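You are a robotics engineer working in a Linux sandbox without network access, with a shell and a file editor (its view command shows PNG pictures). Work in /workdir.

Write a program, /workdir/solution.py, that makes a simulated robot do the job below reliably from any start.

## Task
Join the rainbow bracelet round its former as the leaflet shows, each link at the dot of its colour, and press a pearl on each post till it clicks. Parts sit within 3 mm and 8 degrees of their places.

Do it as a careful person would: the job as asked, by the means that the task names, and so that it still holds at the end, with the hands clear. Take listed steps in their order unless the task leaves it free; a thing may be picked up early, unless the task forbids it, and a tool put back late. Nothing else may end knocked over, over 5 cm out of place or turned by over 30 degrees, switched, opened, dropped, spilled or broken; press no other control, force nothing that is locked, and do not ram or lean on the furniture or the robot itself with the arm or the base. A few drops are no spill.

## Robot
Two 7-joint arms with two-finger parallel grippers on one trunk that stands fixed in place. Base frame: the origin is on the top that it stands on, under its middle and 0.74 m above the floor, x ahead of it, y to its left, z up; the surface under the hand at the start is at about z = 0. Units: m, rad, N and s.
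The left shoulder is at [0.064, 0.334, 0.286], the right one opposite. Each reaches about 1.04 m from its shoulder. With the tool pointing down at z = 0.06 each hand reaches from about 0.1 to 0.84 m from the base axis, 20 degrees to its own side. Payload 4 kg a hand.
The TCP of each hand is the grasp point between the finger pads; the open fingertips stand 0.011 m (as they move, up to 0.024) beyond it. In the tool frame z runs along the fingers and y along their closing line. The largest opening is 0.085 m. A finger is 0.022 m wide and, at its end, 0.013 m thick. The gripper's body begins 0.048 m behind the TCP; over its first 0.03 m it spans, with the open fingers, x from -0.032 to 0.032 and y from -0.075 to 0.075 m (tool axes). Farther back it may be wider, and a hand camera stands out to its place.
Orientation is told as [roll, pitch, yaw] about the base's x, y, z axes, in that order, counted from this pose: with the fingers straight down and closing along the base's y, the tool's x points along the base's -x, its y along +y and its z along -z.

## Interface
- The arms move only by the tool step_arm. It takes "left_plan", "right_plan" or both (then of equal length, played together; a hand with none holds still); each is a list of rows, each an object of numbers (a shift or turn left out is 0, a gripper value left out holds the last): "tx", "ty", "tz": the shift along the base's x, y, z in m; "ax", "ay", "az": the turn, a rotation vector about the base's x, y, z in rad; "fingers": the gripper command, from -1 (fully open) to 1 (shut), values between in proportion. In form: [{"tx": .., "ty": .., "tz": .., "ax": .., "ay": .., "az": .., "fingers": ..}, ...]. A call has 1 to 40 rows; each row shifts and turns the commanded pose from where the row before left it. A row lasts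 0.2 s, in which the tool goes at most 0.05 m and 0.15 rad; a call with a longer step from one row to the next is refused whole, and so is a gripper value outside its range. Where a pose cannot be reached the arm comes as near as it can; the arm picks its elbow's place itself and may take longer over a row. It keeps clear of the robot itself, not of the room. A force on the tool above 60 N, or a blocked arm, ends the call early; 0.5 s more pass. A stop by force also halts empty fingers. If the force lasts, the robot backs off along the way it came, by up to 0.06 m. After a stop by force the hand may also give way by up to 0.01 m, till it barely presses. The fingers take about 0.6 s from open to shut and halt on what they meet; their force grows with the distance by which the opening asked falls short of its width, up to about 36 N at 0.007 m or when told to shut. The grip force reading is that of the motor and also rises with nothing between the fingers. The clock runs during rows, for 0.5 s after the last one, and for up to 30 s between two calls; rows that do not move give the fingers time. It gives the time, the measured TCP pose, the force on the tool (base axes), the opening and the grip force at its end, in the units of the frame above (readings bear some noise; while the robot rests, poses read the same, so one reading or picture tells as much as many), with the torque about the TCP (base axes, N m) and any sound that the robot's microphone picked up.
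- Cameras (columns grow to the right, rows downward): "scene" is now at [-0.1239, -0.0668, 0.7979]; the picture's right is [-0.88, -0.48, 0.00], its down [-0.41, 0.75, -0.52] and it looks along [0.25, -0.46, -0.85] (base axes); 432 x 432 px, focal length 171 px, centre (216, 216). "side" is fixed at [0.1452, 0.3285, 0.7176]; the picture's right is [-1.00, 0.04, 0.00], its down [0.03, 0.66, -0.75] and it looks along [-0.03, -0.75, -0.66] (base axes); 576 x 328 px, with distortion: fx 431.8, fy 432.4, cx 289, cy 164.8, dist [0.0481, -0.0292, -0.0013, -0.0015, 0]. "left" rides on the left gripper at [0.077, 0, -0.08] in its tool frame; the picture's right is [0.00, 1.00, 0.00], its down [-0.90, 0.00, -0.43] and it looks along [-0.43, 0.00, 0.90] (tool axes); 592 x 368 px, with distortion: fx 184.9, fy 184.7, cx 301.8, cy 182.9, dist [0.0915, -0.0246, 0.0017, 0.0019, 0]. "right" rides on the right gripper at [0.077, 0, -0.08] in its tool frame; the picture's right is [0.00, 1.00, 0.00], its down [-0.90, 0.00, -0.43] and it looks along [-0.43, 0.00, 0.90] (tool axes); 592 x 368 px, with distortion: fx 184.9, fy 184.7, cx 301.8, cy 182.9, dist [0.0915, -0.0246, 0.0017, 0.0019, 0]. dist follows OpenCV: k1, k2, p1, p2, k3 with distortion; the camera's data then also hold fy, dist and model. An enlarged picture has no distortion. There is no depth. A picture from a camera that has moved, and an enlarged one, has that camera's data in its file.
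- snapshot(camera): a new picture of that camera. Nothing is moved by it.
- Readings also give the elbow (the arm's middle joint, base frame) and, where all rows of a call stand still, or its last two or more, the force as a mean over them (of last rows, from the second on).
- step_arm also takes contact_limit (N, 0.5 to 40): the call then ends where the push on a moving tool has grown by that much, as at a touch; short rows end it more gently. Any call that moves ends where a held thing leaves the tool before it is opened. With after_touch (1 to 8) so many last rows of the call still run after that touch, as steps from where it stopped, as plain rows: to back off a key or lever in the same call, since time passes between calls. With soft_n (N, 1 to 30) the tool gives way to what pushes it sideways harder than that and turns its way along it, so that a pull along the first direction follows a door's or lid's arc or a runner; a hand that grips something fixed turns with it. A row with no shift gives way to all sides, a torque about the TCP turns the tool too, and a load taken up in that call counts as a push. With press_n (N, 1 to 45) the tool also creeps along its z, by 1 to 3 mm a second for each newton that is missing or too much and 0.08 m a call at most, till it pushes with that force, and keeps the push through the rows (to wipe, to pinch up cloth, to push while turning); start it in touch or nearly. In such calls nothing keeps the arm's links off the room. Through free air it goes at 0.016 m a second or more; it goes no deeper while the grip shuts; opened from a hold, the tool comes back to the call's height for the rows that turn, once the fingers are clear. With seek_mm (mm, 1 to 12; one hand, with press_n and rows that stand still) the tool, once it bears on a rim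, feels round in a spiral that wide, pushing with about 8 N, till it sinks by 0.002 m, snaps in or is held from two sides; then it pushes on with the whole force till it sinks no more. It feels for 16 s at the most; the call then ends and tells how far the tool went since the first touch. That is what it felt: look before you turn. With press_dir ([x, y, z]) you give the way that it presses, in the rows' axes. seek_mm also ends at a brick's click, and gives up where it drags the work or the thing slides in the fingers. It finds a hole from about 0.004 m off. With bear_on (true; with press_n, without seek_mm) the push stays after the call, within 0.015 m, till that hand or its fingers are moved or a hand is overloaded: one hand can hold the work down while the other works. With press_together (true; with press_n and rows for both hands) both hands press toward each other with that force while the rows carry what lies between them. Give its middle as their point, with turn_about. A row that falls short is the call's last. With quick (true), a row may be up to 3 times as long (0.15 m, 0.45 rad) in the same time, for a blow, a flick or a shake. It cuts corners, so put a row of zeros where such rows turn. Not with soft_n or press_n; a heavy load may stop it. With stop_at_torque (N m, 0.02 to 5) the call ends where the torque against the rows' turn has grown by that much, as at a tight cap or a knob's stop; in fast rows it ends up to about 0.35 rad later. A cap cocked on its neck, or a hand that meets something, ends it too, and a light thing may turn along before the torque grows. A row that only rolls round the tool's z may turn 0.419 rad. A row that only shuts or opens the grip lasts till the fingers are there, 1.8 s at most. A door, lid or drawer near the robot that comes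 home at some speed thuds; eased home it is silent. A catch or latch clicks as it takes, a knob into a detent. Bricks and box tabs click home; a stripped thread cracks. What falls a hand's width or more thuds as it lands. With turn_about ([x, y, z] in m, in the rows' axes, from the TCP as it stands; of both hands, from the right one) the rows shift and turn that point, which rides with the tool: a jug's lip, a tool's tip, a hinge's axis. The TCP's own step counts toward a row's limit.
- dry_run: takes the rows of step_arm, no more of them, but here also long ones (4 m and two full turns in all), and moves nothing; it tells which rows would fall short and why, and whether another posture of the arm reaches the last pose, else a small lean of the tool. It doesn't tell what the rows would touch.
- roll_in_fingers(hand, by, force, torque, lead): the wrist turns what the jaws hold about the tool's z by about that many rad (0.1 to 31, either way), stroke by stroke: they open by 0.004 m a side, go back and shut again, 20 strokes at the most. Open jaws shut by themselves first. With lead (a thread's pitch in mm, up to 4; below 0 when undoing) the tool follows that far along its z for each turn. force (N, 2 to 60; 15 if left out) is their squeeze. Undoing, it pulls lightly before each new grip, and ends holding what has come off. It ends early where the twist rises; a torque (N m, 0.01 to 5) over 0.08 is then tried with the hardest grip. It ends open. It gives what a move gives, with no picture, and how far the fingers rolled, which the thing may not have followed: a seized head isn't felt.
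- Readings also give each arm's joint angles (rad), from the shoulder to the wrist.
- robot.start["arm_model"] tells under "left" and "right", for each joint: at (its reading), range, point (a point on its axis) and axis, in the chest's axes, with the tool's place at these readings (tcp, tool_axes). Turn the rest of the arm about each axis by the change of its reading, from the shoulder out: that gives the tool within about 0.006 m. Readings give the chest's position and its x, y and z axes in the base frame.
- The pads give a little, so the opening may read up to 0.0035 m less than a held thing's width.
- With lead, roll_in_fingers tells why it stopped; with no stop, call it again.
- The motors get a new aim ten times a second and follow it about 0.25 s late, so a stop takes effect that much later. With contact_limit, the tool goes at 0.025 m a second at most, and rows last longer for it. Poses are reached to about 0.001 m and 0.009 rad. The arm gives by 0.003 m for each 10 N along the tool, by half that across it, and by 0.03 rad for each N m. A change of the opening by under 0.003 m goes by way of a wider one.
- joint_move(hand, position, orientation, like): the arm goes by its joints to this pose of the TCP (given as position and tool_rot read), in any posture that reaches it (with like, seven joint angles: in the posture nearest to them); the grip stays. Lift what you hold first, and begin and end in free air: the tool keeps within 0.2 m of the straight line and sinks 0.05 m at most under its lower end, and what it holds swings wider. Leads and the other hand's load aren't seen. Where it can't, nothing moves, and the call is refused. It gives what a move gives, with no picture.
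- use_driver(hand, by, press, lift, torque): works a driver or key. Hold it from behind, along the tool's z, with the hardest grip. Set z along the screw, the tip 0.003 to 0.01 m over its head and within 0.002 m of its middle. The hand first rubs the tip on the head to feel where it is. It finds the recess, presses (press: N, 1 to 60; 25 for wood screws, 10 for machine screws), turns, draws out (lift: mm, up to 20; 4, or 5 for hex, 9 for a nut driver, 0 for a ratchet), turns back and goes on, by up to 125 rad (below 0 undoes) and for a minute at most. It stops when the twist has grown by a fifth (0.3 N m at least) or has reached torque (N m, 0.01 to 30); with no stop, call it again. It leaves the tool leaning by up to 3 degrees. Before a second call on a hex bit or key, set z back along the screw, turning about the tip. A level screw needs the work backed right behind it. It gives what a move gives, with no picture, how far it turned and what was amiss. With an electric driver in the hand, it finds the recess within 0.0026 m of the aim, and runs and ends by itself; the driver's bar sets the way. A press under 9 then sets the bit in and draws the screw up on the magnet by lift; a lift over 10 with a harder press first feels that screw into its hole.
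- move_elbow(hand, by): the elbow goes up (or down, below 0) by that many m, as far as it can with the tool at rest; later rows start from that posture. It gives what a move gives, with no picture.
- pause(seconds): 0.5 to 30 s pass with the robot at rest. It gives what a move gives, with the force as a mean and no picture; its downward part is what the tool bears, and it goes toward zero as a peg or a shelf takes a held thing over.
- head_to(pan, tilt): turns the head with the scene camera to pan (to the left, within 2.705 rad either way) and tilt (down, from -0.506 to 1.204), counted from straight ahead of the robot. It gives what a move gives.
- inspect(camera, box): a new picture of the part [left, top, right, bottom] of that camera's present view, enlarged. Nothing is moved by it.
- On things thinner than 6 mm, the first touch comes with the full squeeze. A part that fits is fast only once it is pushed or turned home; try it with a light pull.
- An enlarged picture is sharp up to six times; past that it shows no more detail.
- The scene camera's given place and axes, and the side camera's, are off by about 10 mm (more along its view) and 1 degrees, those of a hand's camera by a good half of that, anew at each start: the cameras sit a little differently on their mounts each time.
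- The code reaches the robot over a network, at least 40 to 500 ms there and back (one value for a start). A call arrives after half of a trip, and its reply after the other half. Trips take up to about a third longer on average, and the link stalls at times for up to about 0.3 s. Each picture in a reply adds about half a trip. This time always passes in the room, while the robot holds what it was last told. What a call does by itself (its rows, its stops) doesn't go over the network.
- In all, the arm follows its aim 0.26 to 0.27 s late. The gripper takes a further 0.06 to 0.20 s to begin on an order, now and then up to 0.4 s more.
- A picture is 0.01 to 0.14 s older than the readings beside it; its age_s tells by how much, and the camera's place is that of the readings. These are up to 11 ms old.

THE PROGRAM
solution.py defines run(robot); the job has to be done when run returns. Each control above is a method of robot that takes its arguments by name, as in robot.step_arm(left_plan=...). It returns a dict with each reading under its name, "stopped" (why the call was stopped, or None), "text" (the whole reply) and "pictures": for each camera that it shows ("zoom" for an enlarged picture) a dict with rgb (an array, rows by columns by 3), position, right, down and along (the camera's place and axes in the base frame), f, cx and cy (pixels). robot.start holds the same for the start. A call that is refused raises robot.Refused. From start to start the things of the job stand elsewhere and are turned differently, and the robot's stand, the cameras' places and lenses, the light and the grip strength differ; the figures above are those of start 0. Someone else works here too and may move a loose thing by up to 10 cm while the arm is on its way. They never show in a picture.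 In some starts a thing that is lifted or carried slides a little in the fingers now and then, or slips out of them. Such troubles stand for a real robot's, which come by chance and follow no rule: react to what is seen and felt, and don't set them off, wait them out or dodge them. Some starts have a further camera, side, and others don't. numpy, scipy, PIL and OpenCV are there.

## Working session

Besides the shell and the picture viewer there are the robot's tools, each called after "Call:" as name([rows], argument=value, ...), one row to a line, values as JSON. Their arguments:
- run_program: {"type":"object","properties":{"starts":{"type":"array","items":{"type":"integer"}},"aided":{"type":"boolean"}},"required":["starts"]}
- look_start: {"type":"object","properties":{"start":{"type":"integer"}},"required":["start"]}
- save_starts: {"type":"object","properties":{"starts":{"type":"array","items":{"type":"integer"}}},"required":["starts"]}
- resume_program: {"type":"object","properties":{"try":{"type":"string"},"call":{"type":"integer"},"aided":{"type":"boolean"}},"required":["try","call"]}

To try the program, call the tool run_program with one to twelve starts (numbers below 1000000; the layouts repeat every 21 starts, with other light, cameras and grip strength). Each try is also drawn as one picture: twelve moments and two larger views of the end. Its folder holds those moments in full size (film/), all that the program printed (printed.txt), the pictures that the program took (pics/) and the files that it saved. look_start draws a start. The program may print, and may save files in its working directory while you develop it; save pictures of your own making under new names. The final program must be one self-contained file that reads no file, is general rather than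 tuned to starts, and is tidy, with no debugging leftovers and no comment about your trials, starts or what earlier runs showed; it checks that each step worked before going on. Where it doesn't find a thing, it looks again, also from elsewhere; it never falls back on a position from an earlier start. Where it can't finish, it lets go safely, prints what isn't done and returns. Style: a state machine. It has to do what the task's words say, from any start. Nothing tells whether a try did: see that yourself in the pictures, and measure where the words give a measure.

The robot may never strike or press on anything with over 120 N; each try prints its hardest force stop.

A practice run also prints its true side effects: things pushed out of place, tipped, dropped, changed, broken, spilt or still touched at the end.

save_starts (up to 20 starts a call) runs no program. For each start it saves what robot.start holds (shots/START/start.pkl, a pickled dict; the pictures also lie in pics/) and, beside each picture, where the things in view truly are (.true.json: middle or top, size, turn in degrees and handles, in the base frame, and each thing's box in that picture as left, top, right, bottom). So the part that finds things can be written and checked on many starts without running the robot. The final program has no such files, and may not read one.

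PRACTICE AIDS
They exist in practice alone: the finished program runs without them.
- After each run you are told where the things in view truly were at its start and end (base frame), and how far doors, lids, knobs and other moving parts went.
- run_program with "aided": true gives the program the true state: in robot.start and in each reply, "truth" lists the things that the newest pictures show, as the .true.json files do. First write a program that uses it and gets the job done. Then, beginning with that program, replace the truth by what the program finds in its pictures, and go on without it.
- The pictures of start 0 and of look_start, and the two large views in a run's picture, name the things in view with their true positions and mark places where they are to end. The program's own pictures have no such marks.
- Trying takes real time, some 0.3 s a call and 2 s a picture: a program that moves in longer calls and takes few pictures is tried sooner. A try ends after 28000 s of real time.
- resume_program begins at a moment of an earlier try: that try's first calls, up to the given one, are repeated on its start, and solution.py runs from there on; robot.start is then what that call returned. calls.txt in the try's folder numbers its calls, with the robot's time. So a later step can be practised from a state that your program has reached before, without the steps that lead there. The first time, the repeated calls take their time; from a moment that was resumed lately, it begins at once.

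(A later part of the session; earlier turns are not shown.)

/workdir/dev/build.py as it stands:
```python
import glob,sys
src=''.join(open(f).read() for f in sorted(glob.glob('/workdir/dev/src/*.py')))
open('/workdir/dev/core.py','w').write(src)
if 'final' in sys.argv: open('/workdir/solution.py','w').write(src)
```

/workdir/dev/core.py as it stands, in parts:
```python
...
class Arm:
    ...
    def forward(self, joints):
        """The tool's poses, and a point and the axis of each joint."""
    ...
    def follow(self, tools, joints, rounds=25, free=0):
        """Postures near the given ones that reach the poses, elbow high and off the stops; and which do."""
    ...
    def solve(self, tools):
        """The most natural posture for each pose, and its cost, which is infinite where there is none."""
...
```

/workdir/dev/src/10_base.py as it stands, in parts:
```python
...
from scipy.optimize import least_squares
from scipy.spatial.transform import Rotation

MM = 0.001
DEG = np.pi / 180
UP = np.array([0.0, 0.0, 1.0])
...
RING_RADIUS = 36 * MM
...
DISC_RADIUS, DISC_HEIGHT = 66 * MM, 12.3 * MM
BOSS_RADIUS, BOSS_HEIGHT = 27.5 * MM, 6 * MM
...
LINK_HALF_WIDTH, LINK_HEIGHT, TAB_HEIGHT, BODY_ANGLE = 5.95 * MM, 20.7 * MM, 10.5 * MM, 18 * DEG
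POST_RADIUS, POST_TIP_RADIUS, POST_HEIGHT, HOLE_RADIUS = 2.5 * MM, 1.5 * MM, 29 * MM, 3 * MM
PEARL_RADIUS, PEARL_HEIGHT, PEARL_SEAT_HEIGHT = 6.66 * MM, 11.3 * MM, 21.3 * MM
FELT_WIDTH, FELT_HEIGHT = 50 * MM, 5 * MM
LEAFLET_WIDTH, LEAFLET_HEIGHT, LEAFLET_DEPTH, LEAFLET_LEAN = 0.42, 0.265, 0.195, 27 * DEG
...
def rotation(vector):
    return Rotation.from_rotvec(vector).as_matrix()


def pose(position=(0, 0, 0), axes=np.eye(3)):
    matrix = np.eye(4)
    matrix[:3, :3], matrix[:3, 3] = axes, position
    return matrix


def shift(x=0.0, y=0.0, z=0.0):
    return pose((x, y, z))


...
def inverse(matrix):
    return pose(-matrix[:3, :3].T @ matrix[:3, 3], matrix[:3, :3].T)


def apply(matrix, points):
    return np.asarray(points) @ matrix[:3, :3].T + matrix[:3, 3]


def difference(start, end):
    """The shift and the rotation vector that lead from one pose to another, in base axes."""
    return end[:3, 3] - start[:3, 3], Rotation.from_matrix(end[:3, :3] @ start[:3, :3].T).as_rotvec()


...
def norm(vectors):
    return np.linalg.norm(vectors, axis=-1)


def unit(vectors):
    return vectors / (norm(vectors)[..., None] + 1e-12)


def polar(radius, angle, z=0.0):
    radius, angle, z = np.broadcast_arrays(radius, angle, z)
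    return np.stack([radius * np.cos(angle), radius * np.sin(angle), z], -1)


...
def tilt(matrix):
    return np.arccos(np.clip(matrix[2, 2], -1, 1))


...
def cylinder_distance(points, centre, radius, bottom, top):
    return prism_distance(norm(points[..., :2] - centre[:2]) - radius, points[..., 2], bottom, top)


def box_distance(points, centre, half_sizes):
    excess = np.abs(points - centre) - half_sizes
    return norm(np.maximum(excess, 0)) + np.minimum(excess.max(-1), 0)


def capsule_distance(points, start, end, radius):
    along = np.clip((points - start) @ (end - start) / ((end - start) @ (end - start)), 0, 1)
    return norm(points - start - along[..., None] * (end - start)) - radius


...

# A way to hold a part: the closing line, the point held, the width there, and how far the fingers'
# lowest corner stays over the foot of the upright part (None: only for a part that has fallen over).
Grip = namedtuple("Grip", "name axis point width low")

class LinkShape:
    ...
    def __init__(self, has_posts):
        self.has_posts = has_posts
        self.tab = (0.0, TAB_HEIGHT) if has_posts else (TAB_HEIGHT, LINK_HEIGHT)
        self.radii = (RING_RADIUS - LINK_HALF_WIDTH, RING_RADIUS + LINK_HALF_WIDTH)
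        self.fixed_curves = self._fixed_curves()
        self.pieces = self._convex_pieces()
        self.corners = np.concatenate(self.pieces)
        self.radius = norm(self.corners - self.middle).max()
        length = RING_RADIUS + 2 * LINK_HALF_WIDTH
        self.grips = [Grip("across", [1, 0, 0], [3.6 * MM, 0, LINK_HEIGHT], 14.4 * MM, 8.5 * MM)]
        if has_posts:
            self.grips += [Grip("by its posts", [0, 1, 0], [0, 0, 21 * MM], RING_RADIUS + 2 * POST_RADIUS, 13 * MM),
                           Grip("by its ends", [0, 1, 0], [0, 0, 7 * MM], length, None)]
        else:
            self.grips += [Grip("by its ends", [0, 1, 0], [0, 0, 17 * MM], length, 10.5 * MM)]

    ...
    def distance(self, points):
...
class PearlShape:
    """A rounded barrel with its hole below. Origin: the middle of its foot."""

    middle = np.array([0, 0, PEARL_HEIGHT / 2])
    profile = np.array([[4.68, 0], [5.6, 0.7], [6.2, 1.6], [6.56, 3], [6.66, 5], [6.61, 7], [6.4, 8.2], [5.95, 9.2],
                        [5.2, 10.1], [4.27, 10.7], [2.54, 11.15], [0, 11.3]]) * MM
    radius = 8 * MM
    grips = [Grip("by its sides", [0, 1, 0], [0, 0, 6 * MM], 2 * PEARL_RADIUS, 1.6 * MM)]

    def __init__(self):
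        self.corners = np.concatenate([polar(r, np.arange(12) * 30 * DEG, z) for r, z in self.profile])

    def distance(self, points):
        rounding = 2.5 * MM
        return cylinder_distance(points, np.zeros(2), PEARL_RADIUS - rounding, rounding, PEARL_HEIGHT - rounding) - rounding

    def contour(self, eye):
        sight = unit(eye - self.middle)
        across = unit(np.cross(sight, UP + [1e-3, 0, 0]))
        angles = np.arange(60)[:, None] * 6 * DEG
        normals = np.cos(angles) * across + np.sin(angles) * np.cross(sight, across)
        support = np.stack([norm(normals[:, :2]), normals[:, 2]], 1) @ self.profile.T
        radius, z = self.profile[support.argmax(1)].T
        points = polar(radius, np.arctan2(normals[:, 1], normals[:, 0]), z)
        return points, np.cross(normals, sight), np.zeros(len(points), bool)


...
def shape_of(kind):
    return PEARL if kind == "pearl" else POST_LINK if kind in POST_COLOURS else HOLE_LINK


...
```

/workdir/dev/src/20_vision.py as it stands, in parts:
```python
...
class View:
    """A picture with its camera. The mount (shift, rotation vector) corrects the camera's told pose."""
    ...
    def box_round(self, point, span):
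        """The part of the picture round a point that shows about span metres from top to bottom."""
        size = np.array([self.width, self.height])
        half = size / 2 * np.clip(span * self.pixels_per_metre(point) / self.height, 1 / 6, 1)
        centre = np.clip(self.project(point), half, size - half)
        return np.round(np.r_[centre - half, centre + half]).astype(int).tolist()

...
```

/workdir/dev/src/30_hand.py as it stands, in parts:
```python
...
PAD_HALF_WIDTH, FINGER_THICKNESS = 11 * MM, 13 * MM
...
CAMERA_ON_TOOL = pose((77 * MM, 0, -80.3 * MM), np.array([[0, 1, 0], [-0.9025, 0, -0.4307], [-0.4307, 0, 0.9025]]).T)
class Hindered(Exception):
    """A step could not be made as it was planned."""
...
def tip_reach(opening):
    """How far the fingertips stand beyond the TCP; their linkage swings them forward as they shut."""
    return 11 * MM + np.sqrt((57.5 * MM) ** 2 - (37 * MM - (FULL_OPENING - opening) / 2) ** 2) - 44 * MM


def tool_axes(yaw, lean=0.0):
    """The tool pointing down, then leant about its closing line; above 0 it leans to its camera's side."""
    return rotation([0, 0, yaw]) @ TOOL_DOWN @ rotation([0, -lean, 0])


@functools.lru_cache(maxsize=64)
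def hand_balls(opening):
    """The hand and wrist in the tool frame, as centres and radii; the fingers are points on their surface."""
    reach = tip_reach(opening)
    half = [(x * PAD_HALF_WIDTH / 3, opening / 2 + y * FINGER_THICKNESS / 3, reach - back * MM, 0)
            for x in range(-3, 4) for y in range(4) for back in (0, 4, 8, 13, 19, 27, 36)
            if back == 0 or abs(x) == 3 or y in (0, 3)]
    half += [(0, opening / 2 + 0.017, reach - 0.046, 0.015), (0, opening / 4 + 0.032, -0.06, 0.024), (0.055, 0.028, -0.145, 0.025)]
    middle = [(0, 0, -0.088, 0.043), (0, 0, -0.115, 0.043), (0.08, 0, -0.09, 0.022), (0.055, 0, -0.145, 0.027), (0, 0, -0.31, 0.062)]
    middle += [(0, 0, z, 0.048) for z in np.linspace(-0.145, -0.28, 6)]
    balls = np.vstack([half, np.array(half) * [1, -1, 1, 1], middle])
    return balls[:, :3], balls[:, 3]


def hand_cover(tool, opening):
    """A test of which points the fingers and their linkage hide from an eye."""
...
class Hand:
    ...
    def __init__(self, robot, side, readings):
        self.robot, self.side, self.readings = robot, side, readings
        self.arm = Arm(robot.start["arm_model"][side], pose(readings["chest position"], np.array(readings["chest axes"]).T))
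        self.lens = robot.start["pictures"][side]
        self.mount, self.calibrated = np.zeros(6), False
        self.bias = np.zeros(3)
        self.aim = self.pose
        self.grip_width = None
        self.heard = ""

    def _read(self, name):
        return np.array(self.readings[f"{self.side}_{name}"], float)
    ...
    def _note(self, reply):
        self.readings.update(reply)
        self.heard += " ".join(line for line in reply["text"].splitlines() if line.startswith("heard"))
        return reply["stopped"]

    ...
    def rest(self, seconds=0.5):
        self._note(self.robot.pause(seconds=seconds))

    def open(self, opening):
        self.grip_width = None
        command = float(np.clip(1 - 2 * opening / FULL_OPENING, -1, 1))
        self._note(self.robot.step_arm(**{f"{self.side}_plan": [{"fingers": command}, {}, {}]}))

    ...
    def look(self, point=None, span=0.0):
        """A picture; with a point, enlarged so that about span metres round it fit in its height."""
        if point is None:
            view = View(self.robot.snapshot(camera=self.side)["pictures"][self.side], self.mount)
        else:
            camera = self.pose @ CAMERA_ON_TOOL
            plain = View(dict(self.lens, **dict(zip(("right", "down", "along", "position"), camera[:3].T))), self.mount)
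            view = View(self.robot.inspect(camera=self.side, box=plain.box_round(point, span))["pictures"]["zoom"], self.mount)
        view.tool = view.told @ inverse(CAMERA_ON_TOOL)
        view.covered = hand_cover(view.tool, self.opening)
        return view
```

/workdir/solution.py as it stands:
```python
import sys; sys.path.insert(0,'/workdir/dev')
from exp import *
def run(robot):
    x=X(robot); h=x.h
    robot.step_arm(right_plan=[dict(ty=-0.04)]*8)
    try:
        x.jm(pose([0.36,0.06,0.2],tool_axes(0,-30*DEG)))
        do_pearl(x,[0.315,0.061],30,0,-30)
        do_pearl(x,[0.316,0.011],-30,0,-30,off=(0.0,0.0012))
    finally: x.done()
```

View /workdir/my/a.png

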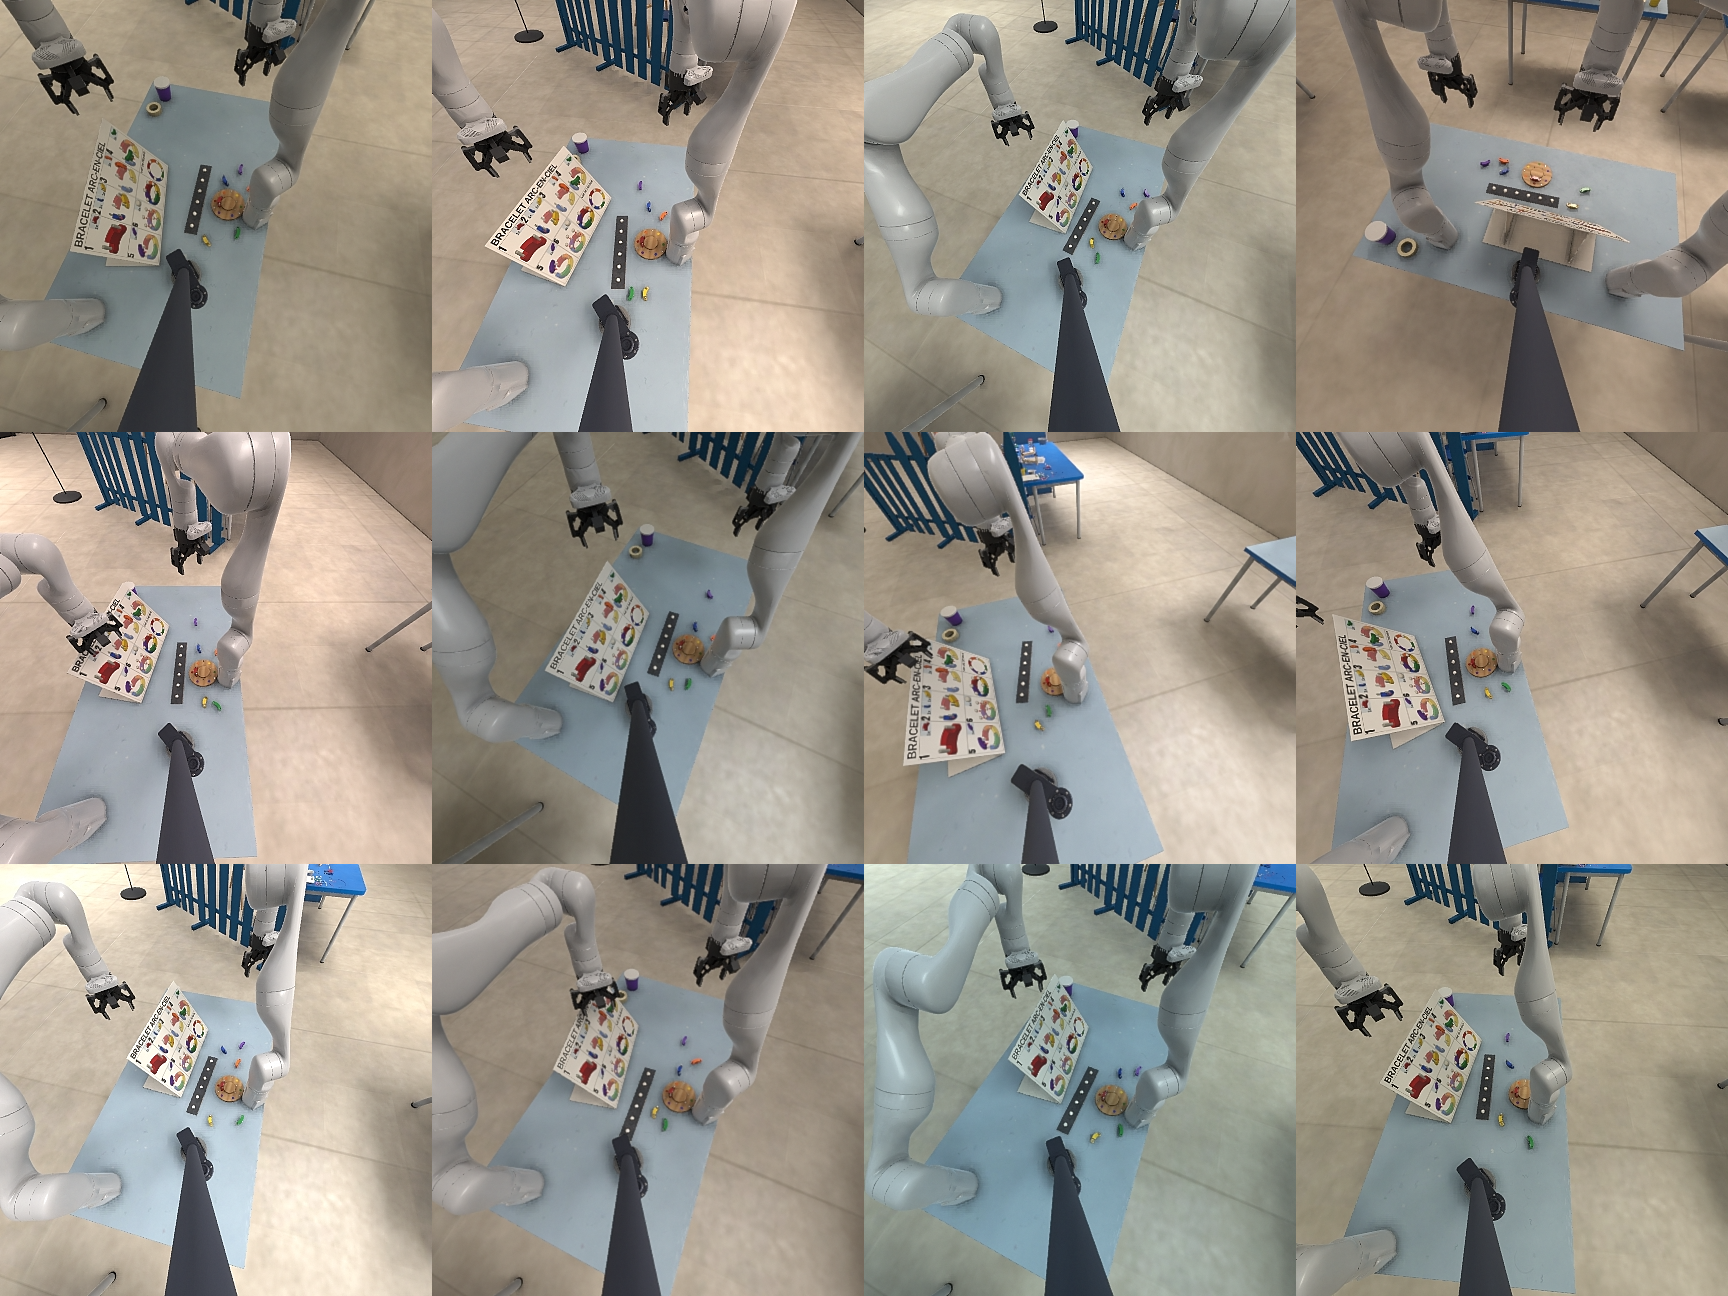

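```bash
cd /workdir && cat > dev/src/40_scene.py <<'E'


# ---------------------------------------------------------------- what stands on the table

class Part:
    """A link or a pearl. Its pose is None while its place isn't known."""

    def __init__(self, kind, place=None):
        self.kind, self.shape, self.pose, self.seated = kind, shape_of(kind), place, False

    @property
    def middle(self):
        return apply(self.pose, self.shape.middle)


class Scene:
    """All that is known to be in the way, as signed distances."""

    def __init__(self, hands):
        self.hands, self.former, self.leaflet, self.parts = hands, None, None, []

    @property
    def known_parts(self):
        return [part for part in self.parts if part.pose is not None]

    def robot_distance(self, points, mover=None):
        """To the mast, to both arms' feet and shoulders, and to the arms other than the mover's."""
        gaps = [cylinder_distance(points, np.zeros(2), 0.057, 0, 0.045),
                box_distance(points, np.array([0, 0, 0.068]), np.array([0.083, 0.035, 0.038])),
                capsule_distance(points, np.array([0.035, 0, 0.09]), np.array([-0.16, 0, 0.72]), 0.025),
                norm(points - [-0.16, 0, 0.78]) - 0.12]
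        for hand in self.hands:
            gaps += [cylinder_distance(points, hand.arm.foot, 0.048, 0, 0.3), norm(points - hand.arm.shoulder) - 0.072,
                     box_distance(points, hand.arm.foot + [-0.04, 0, 0.06], np.array([0.03, 0.04, 0.06]))]
            if hand is not mover:
                tools, joints, _ = hand.arm.forward(hand.joints[None])
                chain = [*joints[0, [1, 3, 5, 6]], tools[0, :3, 3]]
                gaps += [capsule_distance(points, a, b, radius) for a, b, radius in zip(chain, chain[1:], (0.07, 0.065, 0.06, 0.1))]
        return np.min(gaps, axis=0)

    def leaflet_distance(self, points):
        """To the leaflet on its stand; as long as it hasn't been found, it may be anywhere."""
        if self.leaflet is None:
            return points[..., 2] - LEAFLET_HEIGHT
        local, sizes = apply(inverse(self.leaflet), points), np.array([LEAFLET_DEPTH, LEAFLET_WIDTH, LEAFLET_HEIGHT])
        before_face = local[..., 2] * np.sin(LEAFLET_LEAN) - local[..., 0] * np.cos(LEAFLET_LEAN)
        return np.maximum(before_face, box_distance(local, sizes * [0.5, 0, 0.5], sizes / 2))

    def tall_distance(self, points, mover=None):
        return np.minimum(self.robot_distance(points, mover) - 3 * MM, self.leaflet_distance(points) - 14 * MM)

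    def low_distance(self, points, without=None):
        """To the table, the former and the parts."""
        gaps = np.minimum(points[..., 2], cylinder_distance(points, self.former[:3, 3], DISC_RADIUS, 0, self.former[2, 3]))
        gaps = np.minimum(gaps, cylinder_distance(points, self.former[:3, 3], BOSS_RADIUS, 0, self.former[2, 3] + BOSS_HEIGHT))
        for part in self.known_parts:
            near = norm(points - part.middle) < part.shape.radius + 0.03
            if part is not without and near.any():
                gaps[near] = np.minimum(gaps[near], part.shape.distance(apply(inverse(part.pose), points[near])))
        return gaps

    def headroom(self, points):
        """To the layer in which loose parts may stand, and to the bracelet."""
        gaps = points[..., 2] - POST_HEIGHT - FELT_HEIGHT
        if self.former is None:
            return gaps
        return np.minimum(gaps, cylinder_distance(points, self.former[:3, 3], DISC_RADIUS, 0, BRACELET_TOP))

    def arm_gaps(self, hand, joints):
        """How far the upper arm and the forearm are from everything, in each posture."""
        _, points, _ = hand.arm.forward(joints)
        shoulder, elbow, wrist = points[:, [1]], points[:, [3]], points[:, [5]]
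        balls = np.hstack([shoulder + (elbow - shoulder) * np.linspace(0.45, 1, 6)[:, None],
                           elbow + (wrist - elbow) * np.linspace(0.15, 1, 6)[:, None]])
        return np.minimum(self.tall_distance(balls, hand), self.headroom(balls)).min(1) - 0.06

    def working_gaps(self, hand, tools, opening, without):
        """For poses down among the parts: how far the hand is from the low things, and from the tall ones."""
        centres, radii = hand_balls(round(opening, 4), fine=True)
        low = (self.low_distance(carried(tools, centres), without) - radii).min(1)
        centres, radii = hand_balls(round(opening, 4))
        return low, (self.tall_distance(carried(tools, centres), hand) - radii).min(1)

    def travel_gaps(self, hand, joints, load=np.zeros((0, 3))):
        """How far the arm, its hand and the load's points (tool frame) are from everything, in each posture."""
        centres, radii = hand_balls(round(hand.opening, 3))
        points = carried(hand.arm.forward(joints)[0], np.vstack([centres, load]))
        gaps = np.minimum(self.tall_distance(points, hand), self.headroom(points)) - np.r_[radii, np.zeros(len(load))]
        return np.minimum(gaps.min(1), self.arm_gaps(hand, joints))

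    def in_sight(self, eyes, points, mover=None):
        """Whether neither the robot nor the leaflet stands between eyes and points."""
        eyes, points = np.broadcast_arrays(eyes, points)
        lines = points[..., None, :] + (eyes - points)[..., None, :] * np.linspace(0.02, 0.8, 30)[:, None]
        gaps = self.robot_distance(lines, mover)
        if self.leaflet is not None:
            gaps = np.minimum(gaps, self.leaflet_distance(lines))
        return gaps.min(-1) > 0
E
cat > dev/src/50_planner.py <<'E'


# ---------------------------------------------------------------- planning

GRIP_PLAY, RELEASE_PLAY = 12 * MM, 8 * MM
LEAST_GAP, TRAVEL_GAP = 1.0 * MM, 12 * MM
LEANS = np.array([0, -20, 20, -30, 30, -40, 40, -50, 50, -60, 60]) * DEG
PARKED = [-2.2, 0.5, 0, 1.5, 0, 1.1]

Hold = namedtuple("Hold", "grip tool cost")
# A way to move a part: the grip, its pose in the tool frame, where it goes, how far over that it is let go,
# and the arm's postures over the pick and over the goal.
Transfer = namedtuple("Transfer", "hand part grip held goal drop pick_joints goal_joints cost")


def holds(part):
    """All the ways to close the fingers on a part where it lies."""
    upright, floor = tilt(part.pose) < 25 * DEG, apply(part.pose, part.shape.corners)[:, 2].min()
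    spins = np.arange(0, 360, 30 if part.kind == "pearl" else 180) * DEG
    for grip, spin in itertools.product(part.shape.grips, spins):
        closing, point = part.pose[:3, :3] @ rotation([0, 0, spin]) @ grip.axis, apply(part.pose, grip.point)
        if abs(closing[2]) > 0.35 or (upright and grip.low is None):
            continue
        down = unit(closing * closing[2] - UP)
        side = np.cross(closing, down)
        depth = grip.point[2] - grip.low if upright else min(point[2] - floor - 1.6 * MM, 6 * MM)
        for lean, (aside, higher) in itertools.product(LEANS, grip.variants):
            # The pad's lowest corner goes where the pad's width, at the level of the point, is centred on it.
            sign, slope, level = np.copysign(1, lean), np.tan(abs(lean)) + 1e-6, depth - higher * MM
            behind, ahead = level * slope, min(level / slope, 2 * PAD_HALF_WIDTH / np.cos(lean) - level * slope)
            corner = point + level * down + side * (sign * (ahead - behind) / 2 + aside * MM)
            axes = np.column_stack([side, closing, down]) @ rotation([0, -lean, 0])
            tool = pose(corner - axes @ [sign * PAD_HALF_WIDTH, 0, tip_reach(grip.width)], axes)
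            yield Hold(grip, tool, grip.cost + 0.4 * abs(lean + 25 * DEG) + 0.12 * (abs(aside) + 2 * higher))


def raised(tools, height):
    return tools + np.multiply.outer(height, shift(z=1) - np.eye(4))


class Planner:
    """Chooses grips, viewpoints and ways that keep clear of all that the scene holds."""

    def __init__(self, scene):
        self.scene = scene

    def hover(self, tool, lowest):
        """The pose over a working pose from which the hand may travel; lowest is the height of its lowest point."""
        over_former = norm((tool[:3, 3] - self.scene.former[:3, 3])[:2]) < DISC_RADIUS + 0.06
        level = (BRACELET_TOP if over_former else POST_HEIGHT + FELT_HEIGHT) + TRAVEL_GAP + 2 * MM
        return shift(z=max(level - lowest, 15 * MM)) @ tool

    def assess(self, hand, tools, openings, part):
        """The cost of each working pose, infinite where it can't be taken, and the posture a little over it."""
        _, first, same = np.unique(np.round(np.c_[tools.reshape(-1, 16), openings], 4) + 0.0, axis=0,
                                   return_index=True, return_inverse=True)
        tools, openings = tools[first], openings[first]
        cost, joints = np.full(len(tools), np.inf), np.zeros((len(tools), 7))
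        low, tall = np.full((2, len(tools)), np.inf)
        for opening, height in itertools.product(np.unique(openings), (0, 8 * MM, 20 * MM, 50 * MM)):
            chosen = (openings == opening) & (np.minimum(low, tall) > LEAST_GAP) & (tools[:, 2, 2] < -0.4)
            if chosen.any():
                gaps = self.scene.working_gaps(hand, raised(tools[chosen], height), opening, part)
                low[chosen], tall[chosen] = np.minimum([low[chosen], tall[chosen]], gaps)
        free = np.flatnonzero((np.minimum(low, tall) > LEAST_GAP) & np.isfinite(low))
        if len(free):
            below, posture = hand.arm.solve(tools[free])
            joints[free], reached = hand.arm.follow(raised(tools[free], 50 * MM), below)
            tall[free] = np.min([tall[free], self.scene.arm_gaps(hand, below), self.scene.arm_gaps(hand, joints[free])], axis=0)
            tight = np.exp(-low[free] / (2 * MM)) + np.exp(-tall[free] / (10 * MM))
            cost[free] = np.where(reached & (tall[free] > LEAST_GAP), posture + 1.2 * tight, np.inf)
        return cost[same.ravel()], joints[same.ravel()]

    def transfer(self, hand, part, goals, drops=(0.0,), shunned=()):
        """The best way to bring a part to one of the goals, given as (pose, cost); None if there is none."""
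        options = list(holds(part))
        if not options:
            return None
        picks = np.array([hold.tool for hold in options])
        costs, pick_joints = self.assess(hand, picks, np.array([hold.grip.width + GRIP_PLAY for hold in options]), part)
        costs += [hold.cost for hold in options] + 0.08 * np.abs(pick_joints - hand.joints).max(1)
        for tool in shunned:
            costs += 1.5 * (norm(picks[:, :3, 3] - tool[:3, 3]) < 20 * MM) * (np.abs(picks - tool)[:, :3, :3].max((1, 2)) < 0.25)
        usable = [k for k in np.argsort(costs)[:max(2400 // len(goals), 20)] if np.isfinite(costs[k])]
        pairs = list(itertools.product(usable, goals, drops))
        if not pairs:
            return None
        puts = np.array([shift(z=drop) @ goal @ inverse(part.pose) @ picks[k] for k, (goal, _), drop in pairs])
        chosen = [k for k, _, _ in pairs]
        total, joints = self.assess(hand, puts, np.array([options[k].grip.width + RELEASE_PLAY for k in chosen]), part)
        total += costs[chosen] + [cost + 30 * drop for _, (_, cost), drop in pairs] + 0.2 * np.abs(joints - pick_joints[chosen]).max(1)
        best = total.argmin()
        k, (goal, _), drop = pairs[best]
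        if np.isfinite(total[best]):
            return Transfer(hand, part, options[k].grip, inverse(picks[k]) @ part.pose, goal, drop, pick_joints[k], joints[best], total[best])
        return None

    def viewpoint(self, hand, target, distance, radius=0.0, unlike=()):
        """A pose and posture in which the camera sees a target of that radius, turned unlike some earlier poses."""
        ray = np.array([-np.sin(18 * DEG), 0, np.cos(18 * DEG)])
        turns = list(itertools.product(np.arange(12) * 30 * DEG, np.array([-20, 0, -40, 15, -60]) * DEG, (1.0, 1.3)))
        tools = np.array([pose(target, tool_axes(yaw, lean)) @ shift(*-(CAMERA_ON_TOOL[:3, 3] + ray * distance * farther))
                          for yaw, lean, farther in turns])
        joints, cost = hand.arm.solve(tools)
        eyes = carried(tools, CAMERA_ON_TOOL[None, :3, 3])
        rim = target + polar(radius, np.arange(8) * 45 * DEG)
        hidden = 1 - self.scene.in_sight(eyes, np.vstack([rim, [target] * 4]), hand).mean(1)
        cost += 6 * hidden + [0.8 * abs(lean + 18 * DEG) + 3 * (farther - 1) for _, lean, farther in turns]
        cost += 0.3 * np.abs(joints - hand.joints).max(1)
        for tool in unlike:
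            cost += 4 * np.maximum(1 - Rotation.from_matrix(tools[:, :3, :3] @ tool[:3, :3].T).magnitude() / (70 * DEG), 0)
        cost[(self.scene.travel_gaps(hand, joints) < TRAVEL_GAP) | (hidden > 0.6)] = np.inf
        if np.isinf(cost.min()):
            raise Hindered("there is no place to look from")
        return tools[cost.argmin()], joints[cost.argmin()]

    def route(self, hand, goal_joints, load=np.zeros((0, 3))):
        """Postures on a free way to the given one; from each to the next all joints move evenly."""
        ends = np.array([hand.joints, goal_joints])
        end_tools, end_gaps = hand.arm.forward(ends)[0], self.scene.travel_gaps(hand, ends, load)

        def clear(joints):
            away = norm(hand.arm.forward(joints)[0][:, None, :3, 3] - end_tools[:, :3, 3])
            needed = np.minimum((end_gaps - 2 * MM + 0.1 * away).min(1), TRAVEL_GAP)
            return self.scene.travel_gaps(hand, joints, load) >= needed

        def line(a, b, step):
            return np.linspace(a, b, int(np.abs(b - a).max() / step) + 2)

        def detours():
            tools = [shift(z=height) @ tool for tool in end_tools for height in (0.02, 0.05, 0.1, 0.2, 0.3)]
            tools += [tool @ shift(z=-back) for tool in end_tools for back in (0.06, 0.15)]
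            seeds = list(np.repeat(ends, 5, axis=0)) + list(np.repeat(ends, 2, axis=0))
            for share in (0.0, 0.25, 0.5, 0.75, 1.0):
                seed, place = np.array([1 - share, share]) @ ends, np.array([1 - share, share]) @ end_tools[:, :3, 3]
                for twist, height, aside in itertools.product({0.0, share, 1.0}, (0.01, 0.08, 0.2, 0.33),
                                                              [(0, 0), (0.08, 0), (-0.08, 0), (0, 0.08), (0, -0.08)]):
                    seeds.append(np.r_[seed[:6], np.array([1 - twist, twist]) @ ends[:, 6]])
                    tools.append(pose(place + [*aside, height], hand.arm.forward(seeds[-1][None])[0][0, :3, :3]))
            joints, reached = hand.arm.follow(np.array(tools), seeds)
            return joints[reached & clear(joints)]

        nodes = ends if clear(line(*ends, 0.02)).all() and not len(load) else np.vstack([ends, detours()])
        tips = hand.arm.forward(nodes)[0][:, :3, 3]
        lengths = np.abs(nodes[:, None] - nodes).max(2) + 2 * norm(tips[:, None] - tips) + 0.2
        checked = set()
        for _ in range(600):
            onward = dijkstra(lengths, indices=1, return_predecessors=True)[1]
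            if onward[0] < 0:
                break
            path = [0]
            while path[-1] != 1:
                path.append(onward[path[-1]])
            legs = list(zip(path, path[1:]))
            for a, b in set(legs) - checked:
                checked.add((a, b))
                joints = line(nodes[a], nodes[b], 0.02)
                # A load is carried low, so that it has not far to fall.
                climb = hand.arm.forward(joints)[0][:, 2, 3].max() - end_tools[:, 2, 3].max()
                lengths[a, b] = lengths[b, a] = (lengths[a, b] + 20 * max(climb - 0.015, 0) * bool(len(load))) * clear(joints).all()
                legs = None
            if legs:
                return [joints for a, b in legs for joints in
                        np.linspace(nodes[a], nodes[b], int(max(np.abs(nodes[b] - nodes[a]).max() / 1.6, norm(tips[b] - tips[a]) / 0.22)) + 2)[1:]]
        raise Hindered("there is no free way")
E
python3 - <<'E'
import re
p='/workdir/dev/src/10_base.py'; s=open(p).read()
s=s.replace("from scipy.spatial.transform import Rotation","from scipy.sparse.csgraph import dijkstra\nfrom scipy.spatial.transform import Rotation")
s=s.replace("FELT_WIDTH, FELT_HEIGHT = 50 * MM, 5 * MM","BRACELET_TOP = DISC_HEIGHT + PEARL_SEAT_HEIGHT + PEARL_HEIGHT\nFELT_HEIGHT = 5 * MM")
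s=s.replace('''def difference(start, end):''','''def carried(matrices, points):
    """The points under each of many poses."""
    return points @ matrices[:, :3, :3].transpose(0, 2, 1) + matrices[:, None, :3, 3]


def difference(start, end):''')
s=s.replace('''# A way to hold a part: the closing line, the point held, the width there, and how far the fingers'
# lowest corner stays over the foot of the upright part (None: only for a part that has fallen over).
Grip = namedtuple("Grip", "name axis point width low")''','''# A way to hold a part: the closing line, the point held, the width there, how far the fingers' lowest corner
# stays over the foot of the upright part (None: only for a part that has fallen over), how much less good it
# is than the best grip, and by how many mm the fingers may be set aside and higher.
Grip = namedtuple("Grip", "axis point width low cost variants")
CENTRED, SHIFTED = ((0, 0), (0, 2)), ((0, 0), (0, 2), (3.5, 0), (-3.5, 0))''')
s=s.replace('''        self.grips = [Grip("across", [1, 0, 0], [3.6 * MM, 0, LINK_HEIGHT], 14.4 * MM, 8.5 * MM)]
        if has_posts:
            self.grips += [Grip("by its posts", [0, 1, 0], [0, 0, 21 * MM], RING_RADIUS + 2 * POST_RADIUS, 13 * MM),
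                           Grip("by its ends", [0, 1, 0], [0, 0, 7 * MM], length, None)]
        else:
            self.grips += [Grip("by its ends", [0, 1, 0], [0, 0, 17 * MM], length, 10.5 * MM)]''','''        across = Grip([1, 0, 0], [3.6 * MM, 0, LINK_HEIGHT], 14.4 * MM, 8.5 * MM, 0.5 * has_posts, CENTRED)
        by_posts = Grip([0, 1, 0], [0, 0, 21 * MM], RING_RADIUS + 2 * POST_RADIUS, 13 * MM, 0.0, SHIFTED)
        by_low_ends = Grip([0, 1, 0], [0, 0, 7 * MM], length, None, 0.0, SHIFTED)
        by_high_ends = Grip([0, 1, 0], [0, 0, 17 * MM], length, 10.5 * MM, 0.0, SHIFTED)
        self.grips = [across, by_posts, by_low_ends] if has_posts else [across, by_high_ends]''')
s=s.replace('''grips = [Grip("by its sides", [0, 1, 0], [0, 0, 6 * MM], 2 * PEARL_RADIUS, 1.6 * MM)]''','''grips = [Grip([0, 1, 0], [0, 0, 6 * MM], 2 * PEARL_RADIUS, 1.8 * MM, 0.0, ((0, 0), (0, 1.2)))]''')
open(p,'w').write(s)
p='/workdir/dev/src/30_hand.py'; s=open(p).read()
s=s.replace('''def hand_balls(opening):
    """The hand and wrist in the tool frame, as centres and radii; the fingers are points on their surface."""
    reach = tip_reach(opening)
    half = [(x * PAD_HALF_WIDTH / 3, opening / 2 + y * FINGER_THICKNESS / 3, reach - back * MM, 0)
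            for x in range(-3, 4) for y in range(4) for back in (0, 4, 8, 13, 19, 27, 36)
            if back == 0 or abs(x) == 3 or y in (0, 3)]''','''def hand_balls(opening, fine=False):
    """The hand and wrist in the tool frame, as centres and radii; the fingers are points on their surface."""
    reach, step = tip_reach(opening), 1 if fine else 3
    half = [(x * PAD_HALF_WIDTH / 3, opening / 2 + y * FINGER_THICKNESS / 3, reach - back * MM, 0)
            for x in range(-3, 4, step) for y in range(0, 4, step) for back in (0, 4, 8, 13, 19, 27, 36)[::step]
            if back == 0 or abs(x) == 3 or y in (0, 3)]''')
s=s.replace('''        if point is None:
            view = View(self.robot.snapshot(camera=self.side)["pictures"][self.side], self.mount)
        else:
            camera = self.pose @ CAMERA_ON_TOOL
            plain = View(dict(self.lens, **dict(zip(("right", "down", "along", "position"), camera[:3].T))), self.mount)
            view = View(self.robot.inspect(camera=self.side, box=plain.box_round(point, span))["pictures"]["zoom"], self.mount)
        view.tool = view.told @ inverse(CAMERA_ON_TOOL)
        view.covered = hand_cover(view.tool, self.opening)
        return view''','''        if not self.settled:
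            self.rest()
        if point is None:
            reply = self.robot.snapshot(camera=self.side)
        else:
            camera = self.pose @ CAMERA_ON_TOOL
            plain = View(dict(self.lens, **dict(zip(("right", "down", "along", "position"), camera[:3].T))), self.mount)
            reply = self.robot.inspect(camera=self.side, box=plain.box_round(point, span))
        self.readings.update(reply)
        view = View(reply["pictures"][self.side if point is None else "zoom"], self.mount)
        view.tool = view.told @ inverse(CAMERA_ON_TOOL)
        view.covered = hand_cover(view.tool, self.opening)
        # The pictures tell where things are, so the hand's pose is counted from its camera's.
        offset = view.tool[:3, 3] - self.pose[:3, 3]
        self.bias, self.aim = self.bias + offset, shift(*offset) @ self.aim
        return view''')
s=s.replace('''        self.heard = ""

''','''        self.heard, self.settled = "", False

''')
s=s.replace('''        self.readings.update(reply)
        self.heard +=''','''        self.readings.update(reply)
        self.settled = False
        self.heard +=''')
s=s.replace('''        self._note(self.robot.pause(seconds=seconds))
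''','''        self._note(self.robot.pause(seconds=seconds))
        self.settled = True
''')
open(p,'w').write(s)
E
python3 dev/build.py; cat runs/017_start8/pics/$(ls runs/017_start8/pics | grep zoom.json | head -1)
```

```text
{"position": [0.2925, 0.0615, 0.1819], "right": [-0.0046, 1.0, 0.0015], "down": [0.9966, 0.0046, -0.0817], "along": [-0.0817, 0.0012, -0.9966], "f": 1113.6, "cx": 310.1, "cy": -63.6, "age_s": 0.034}
```

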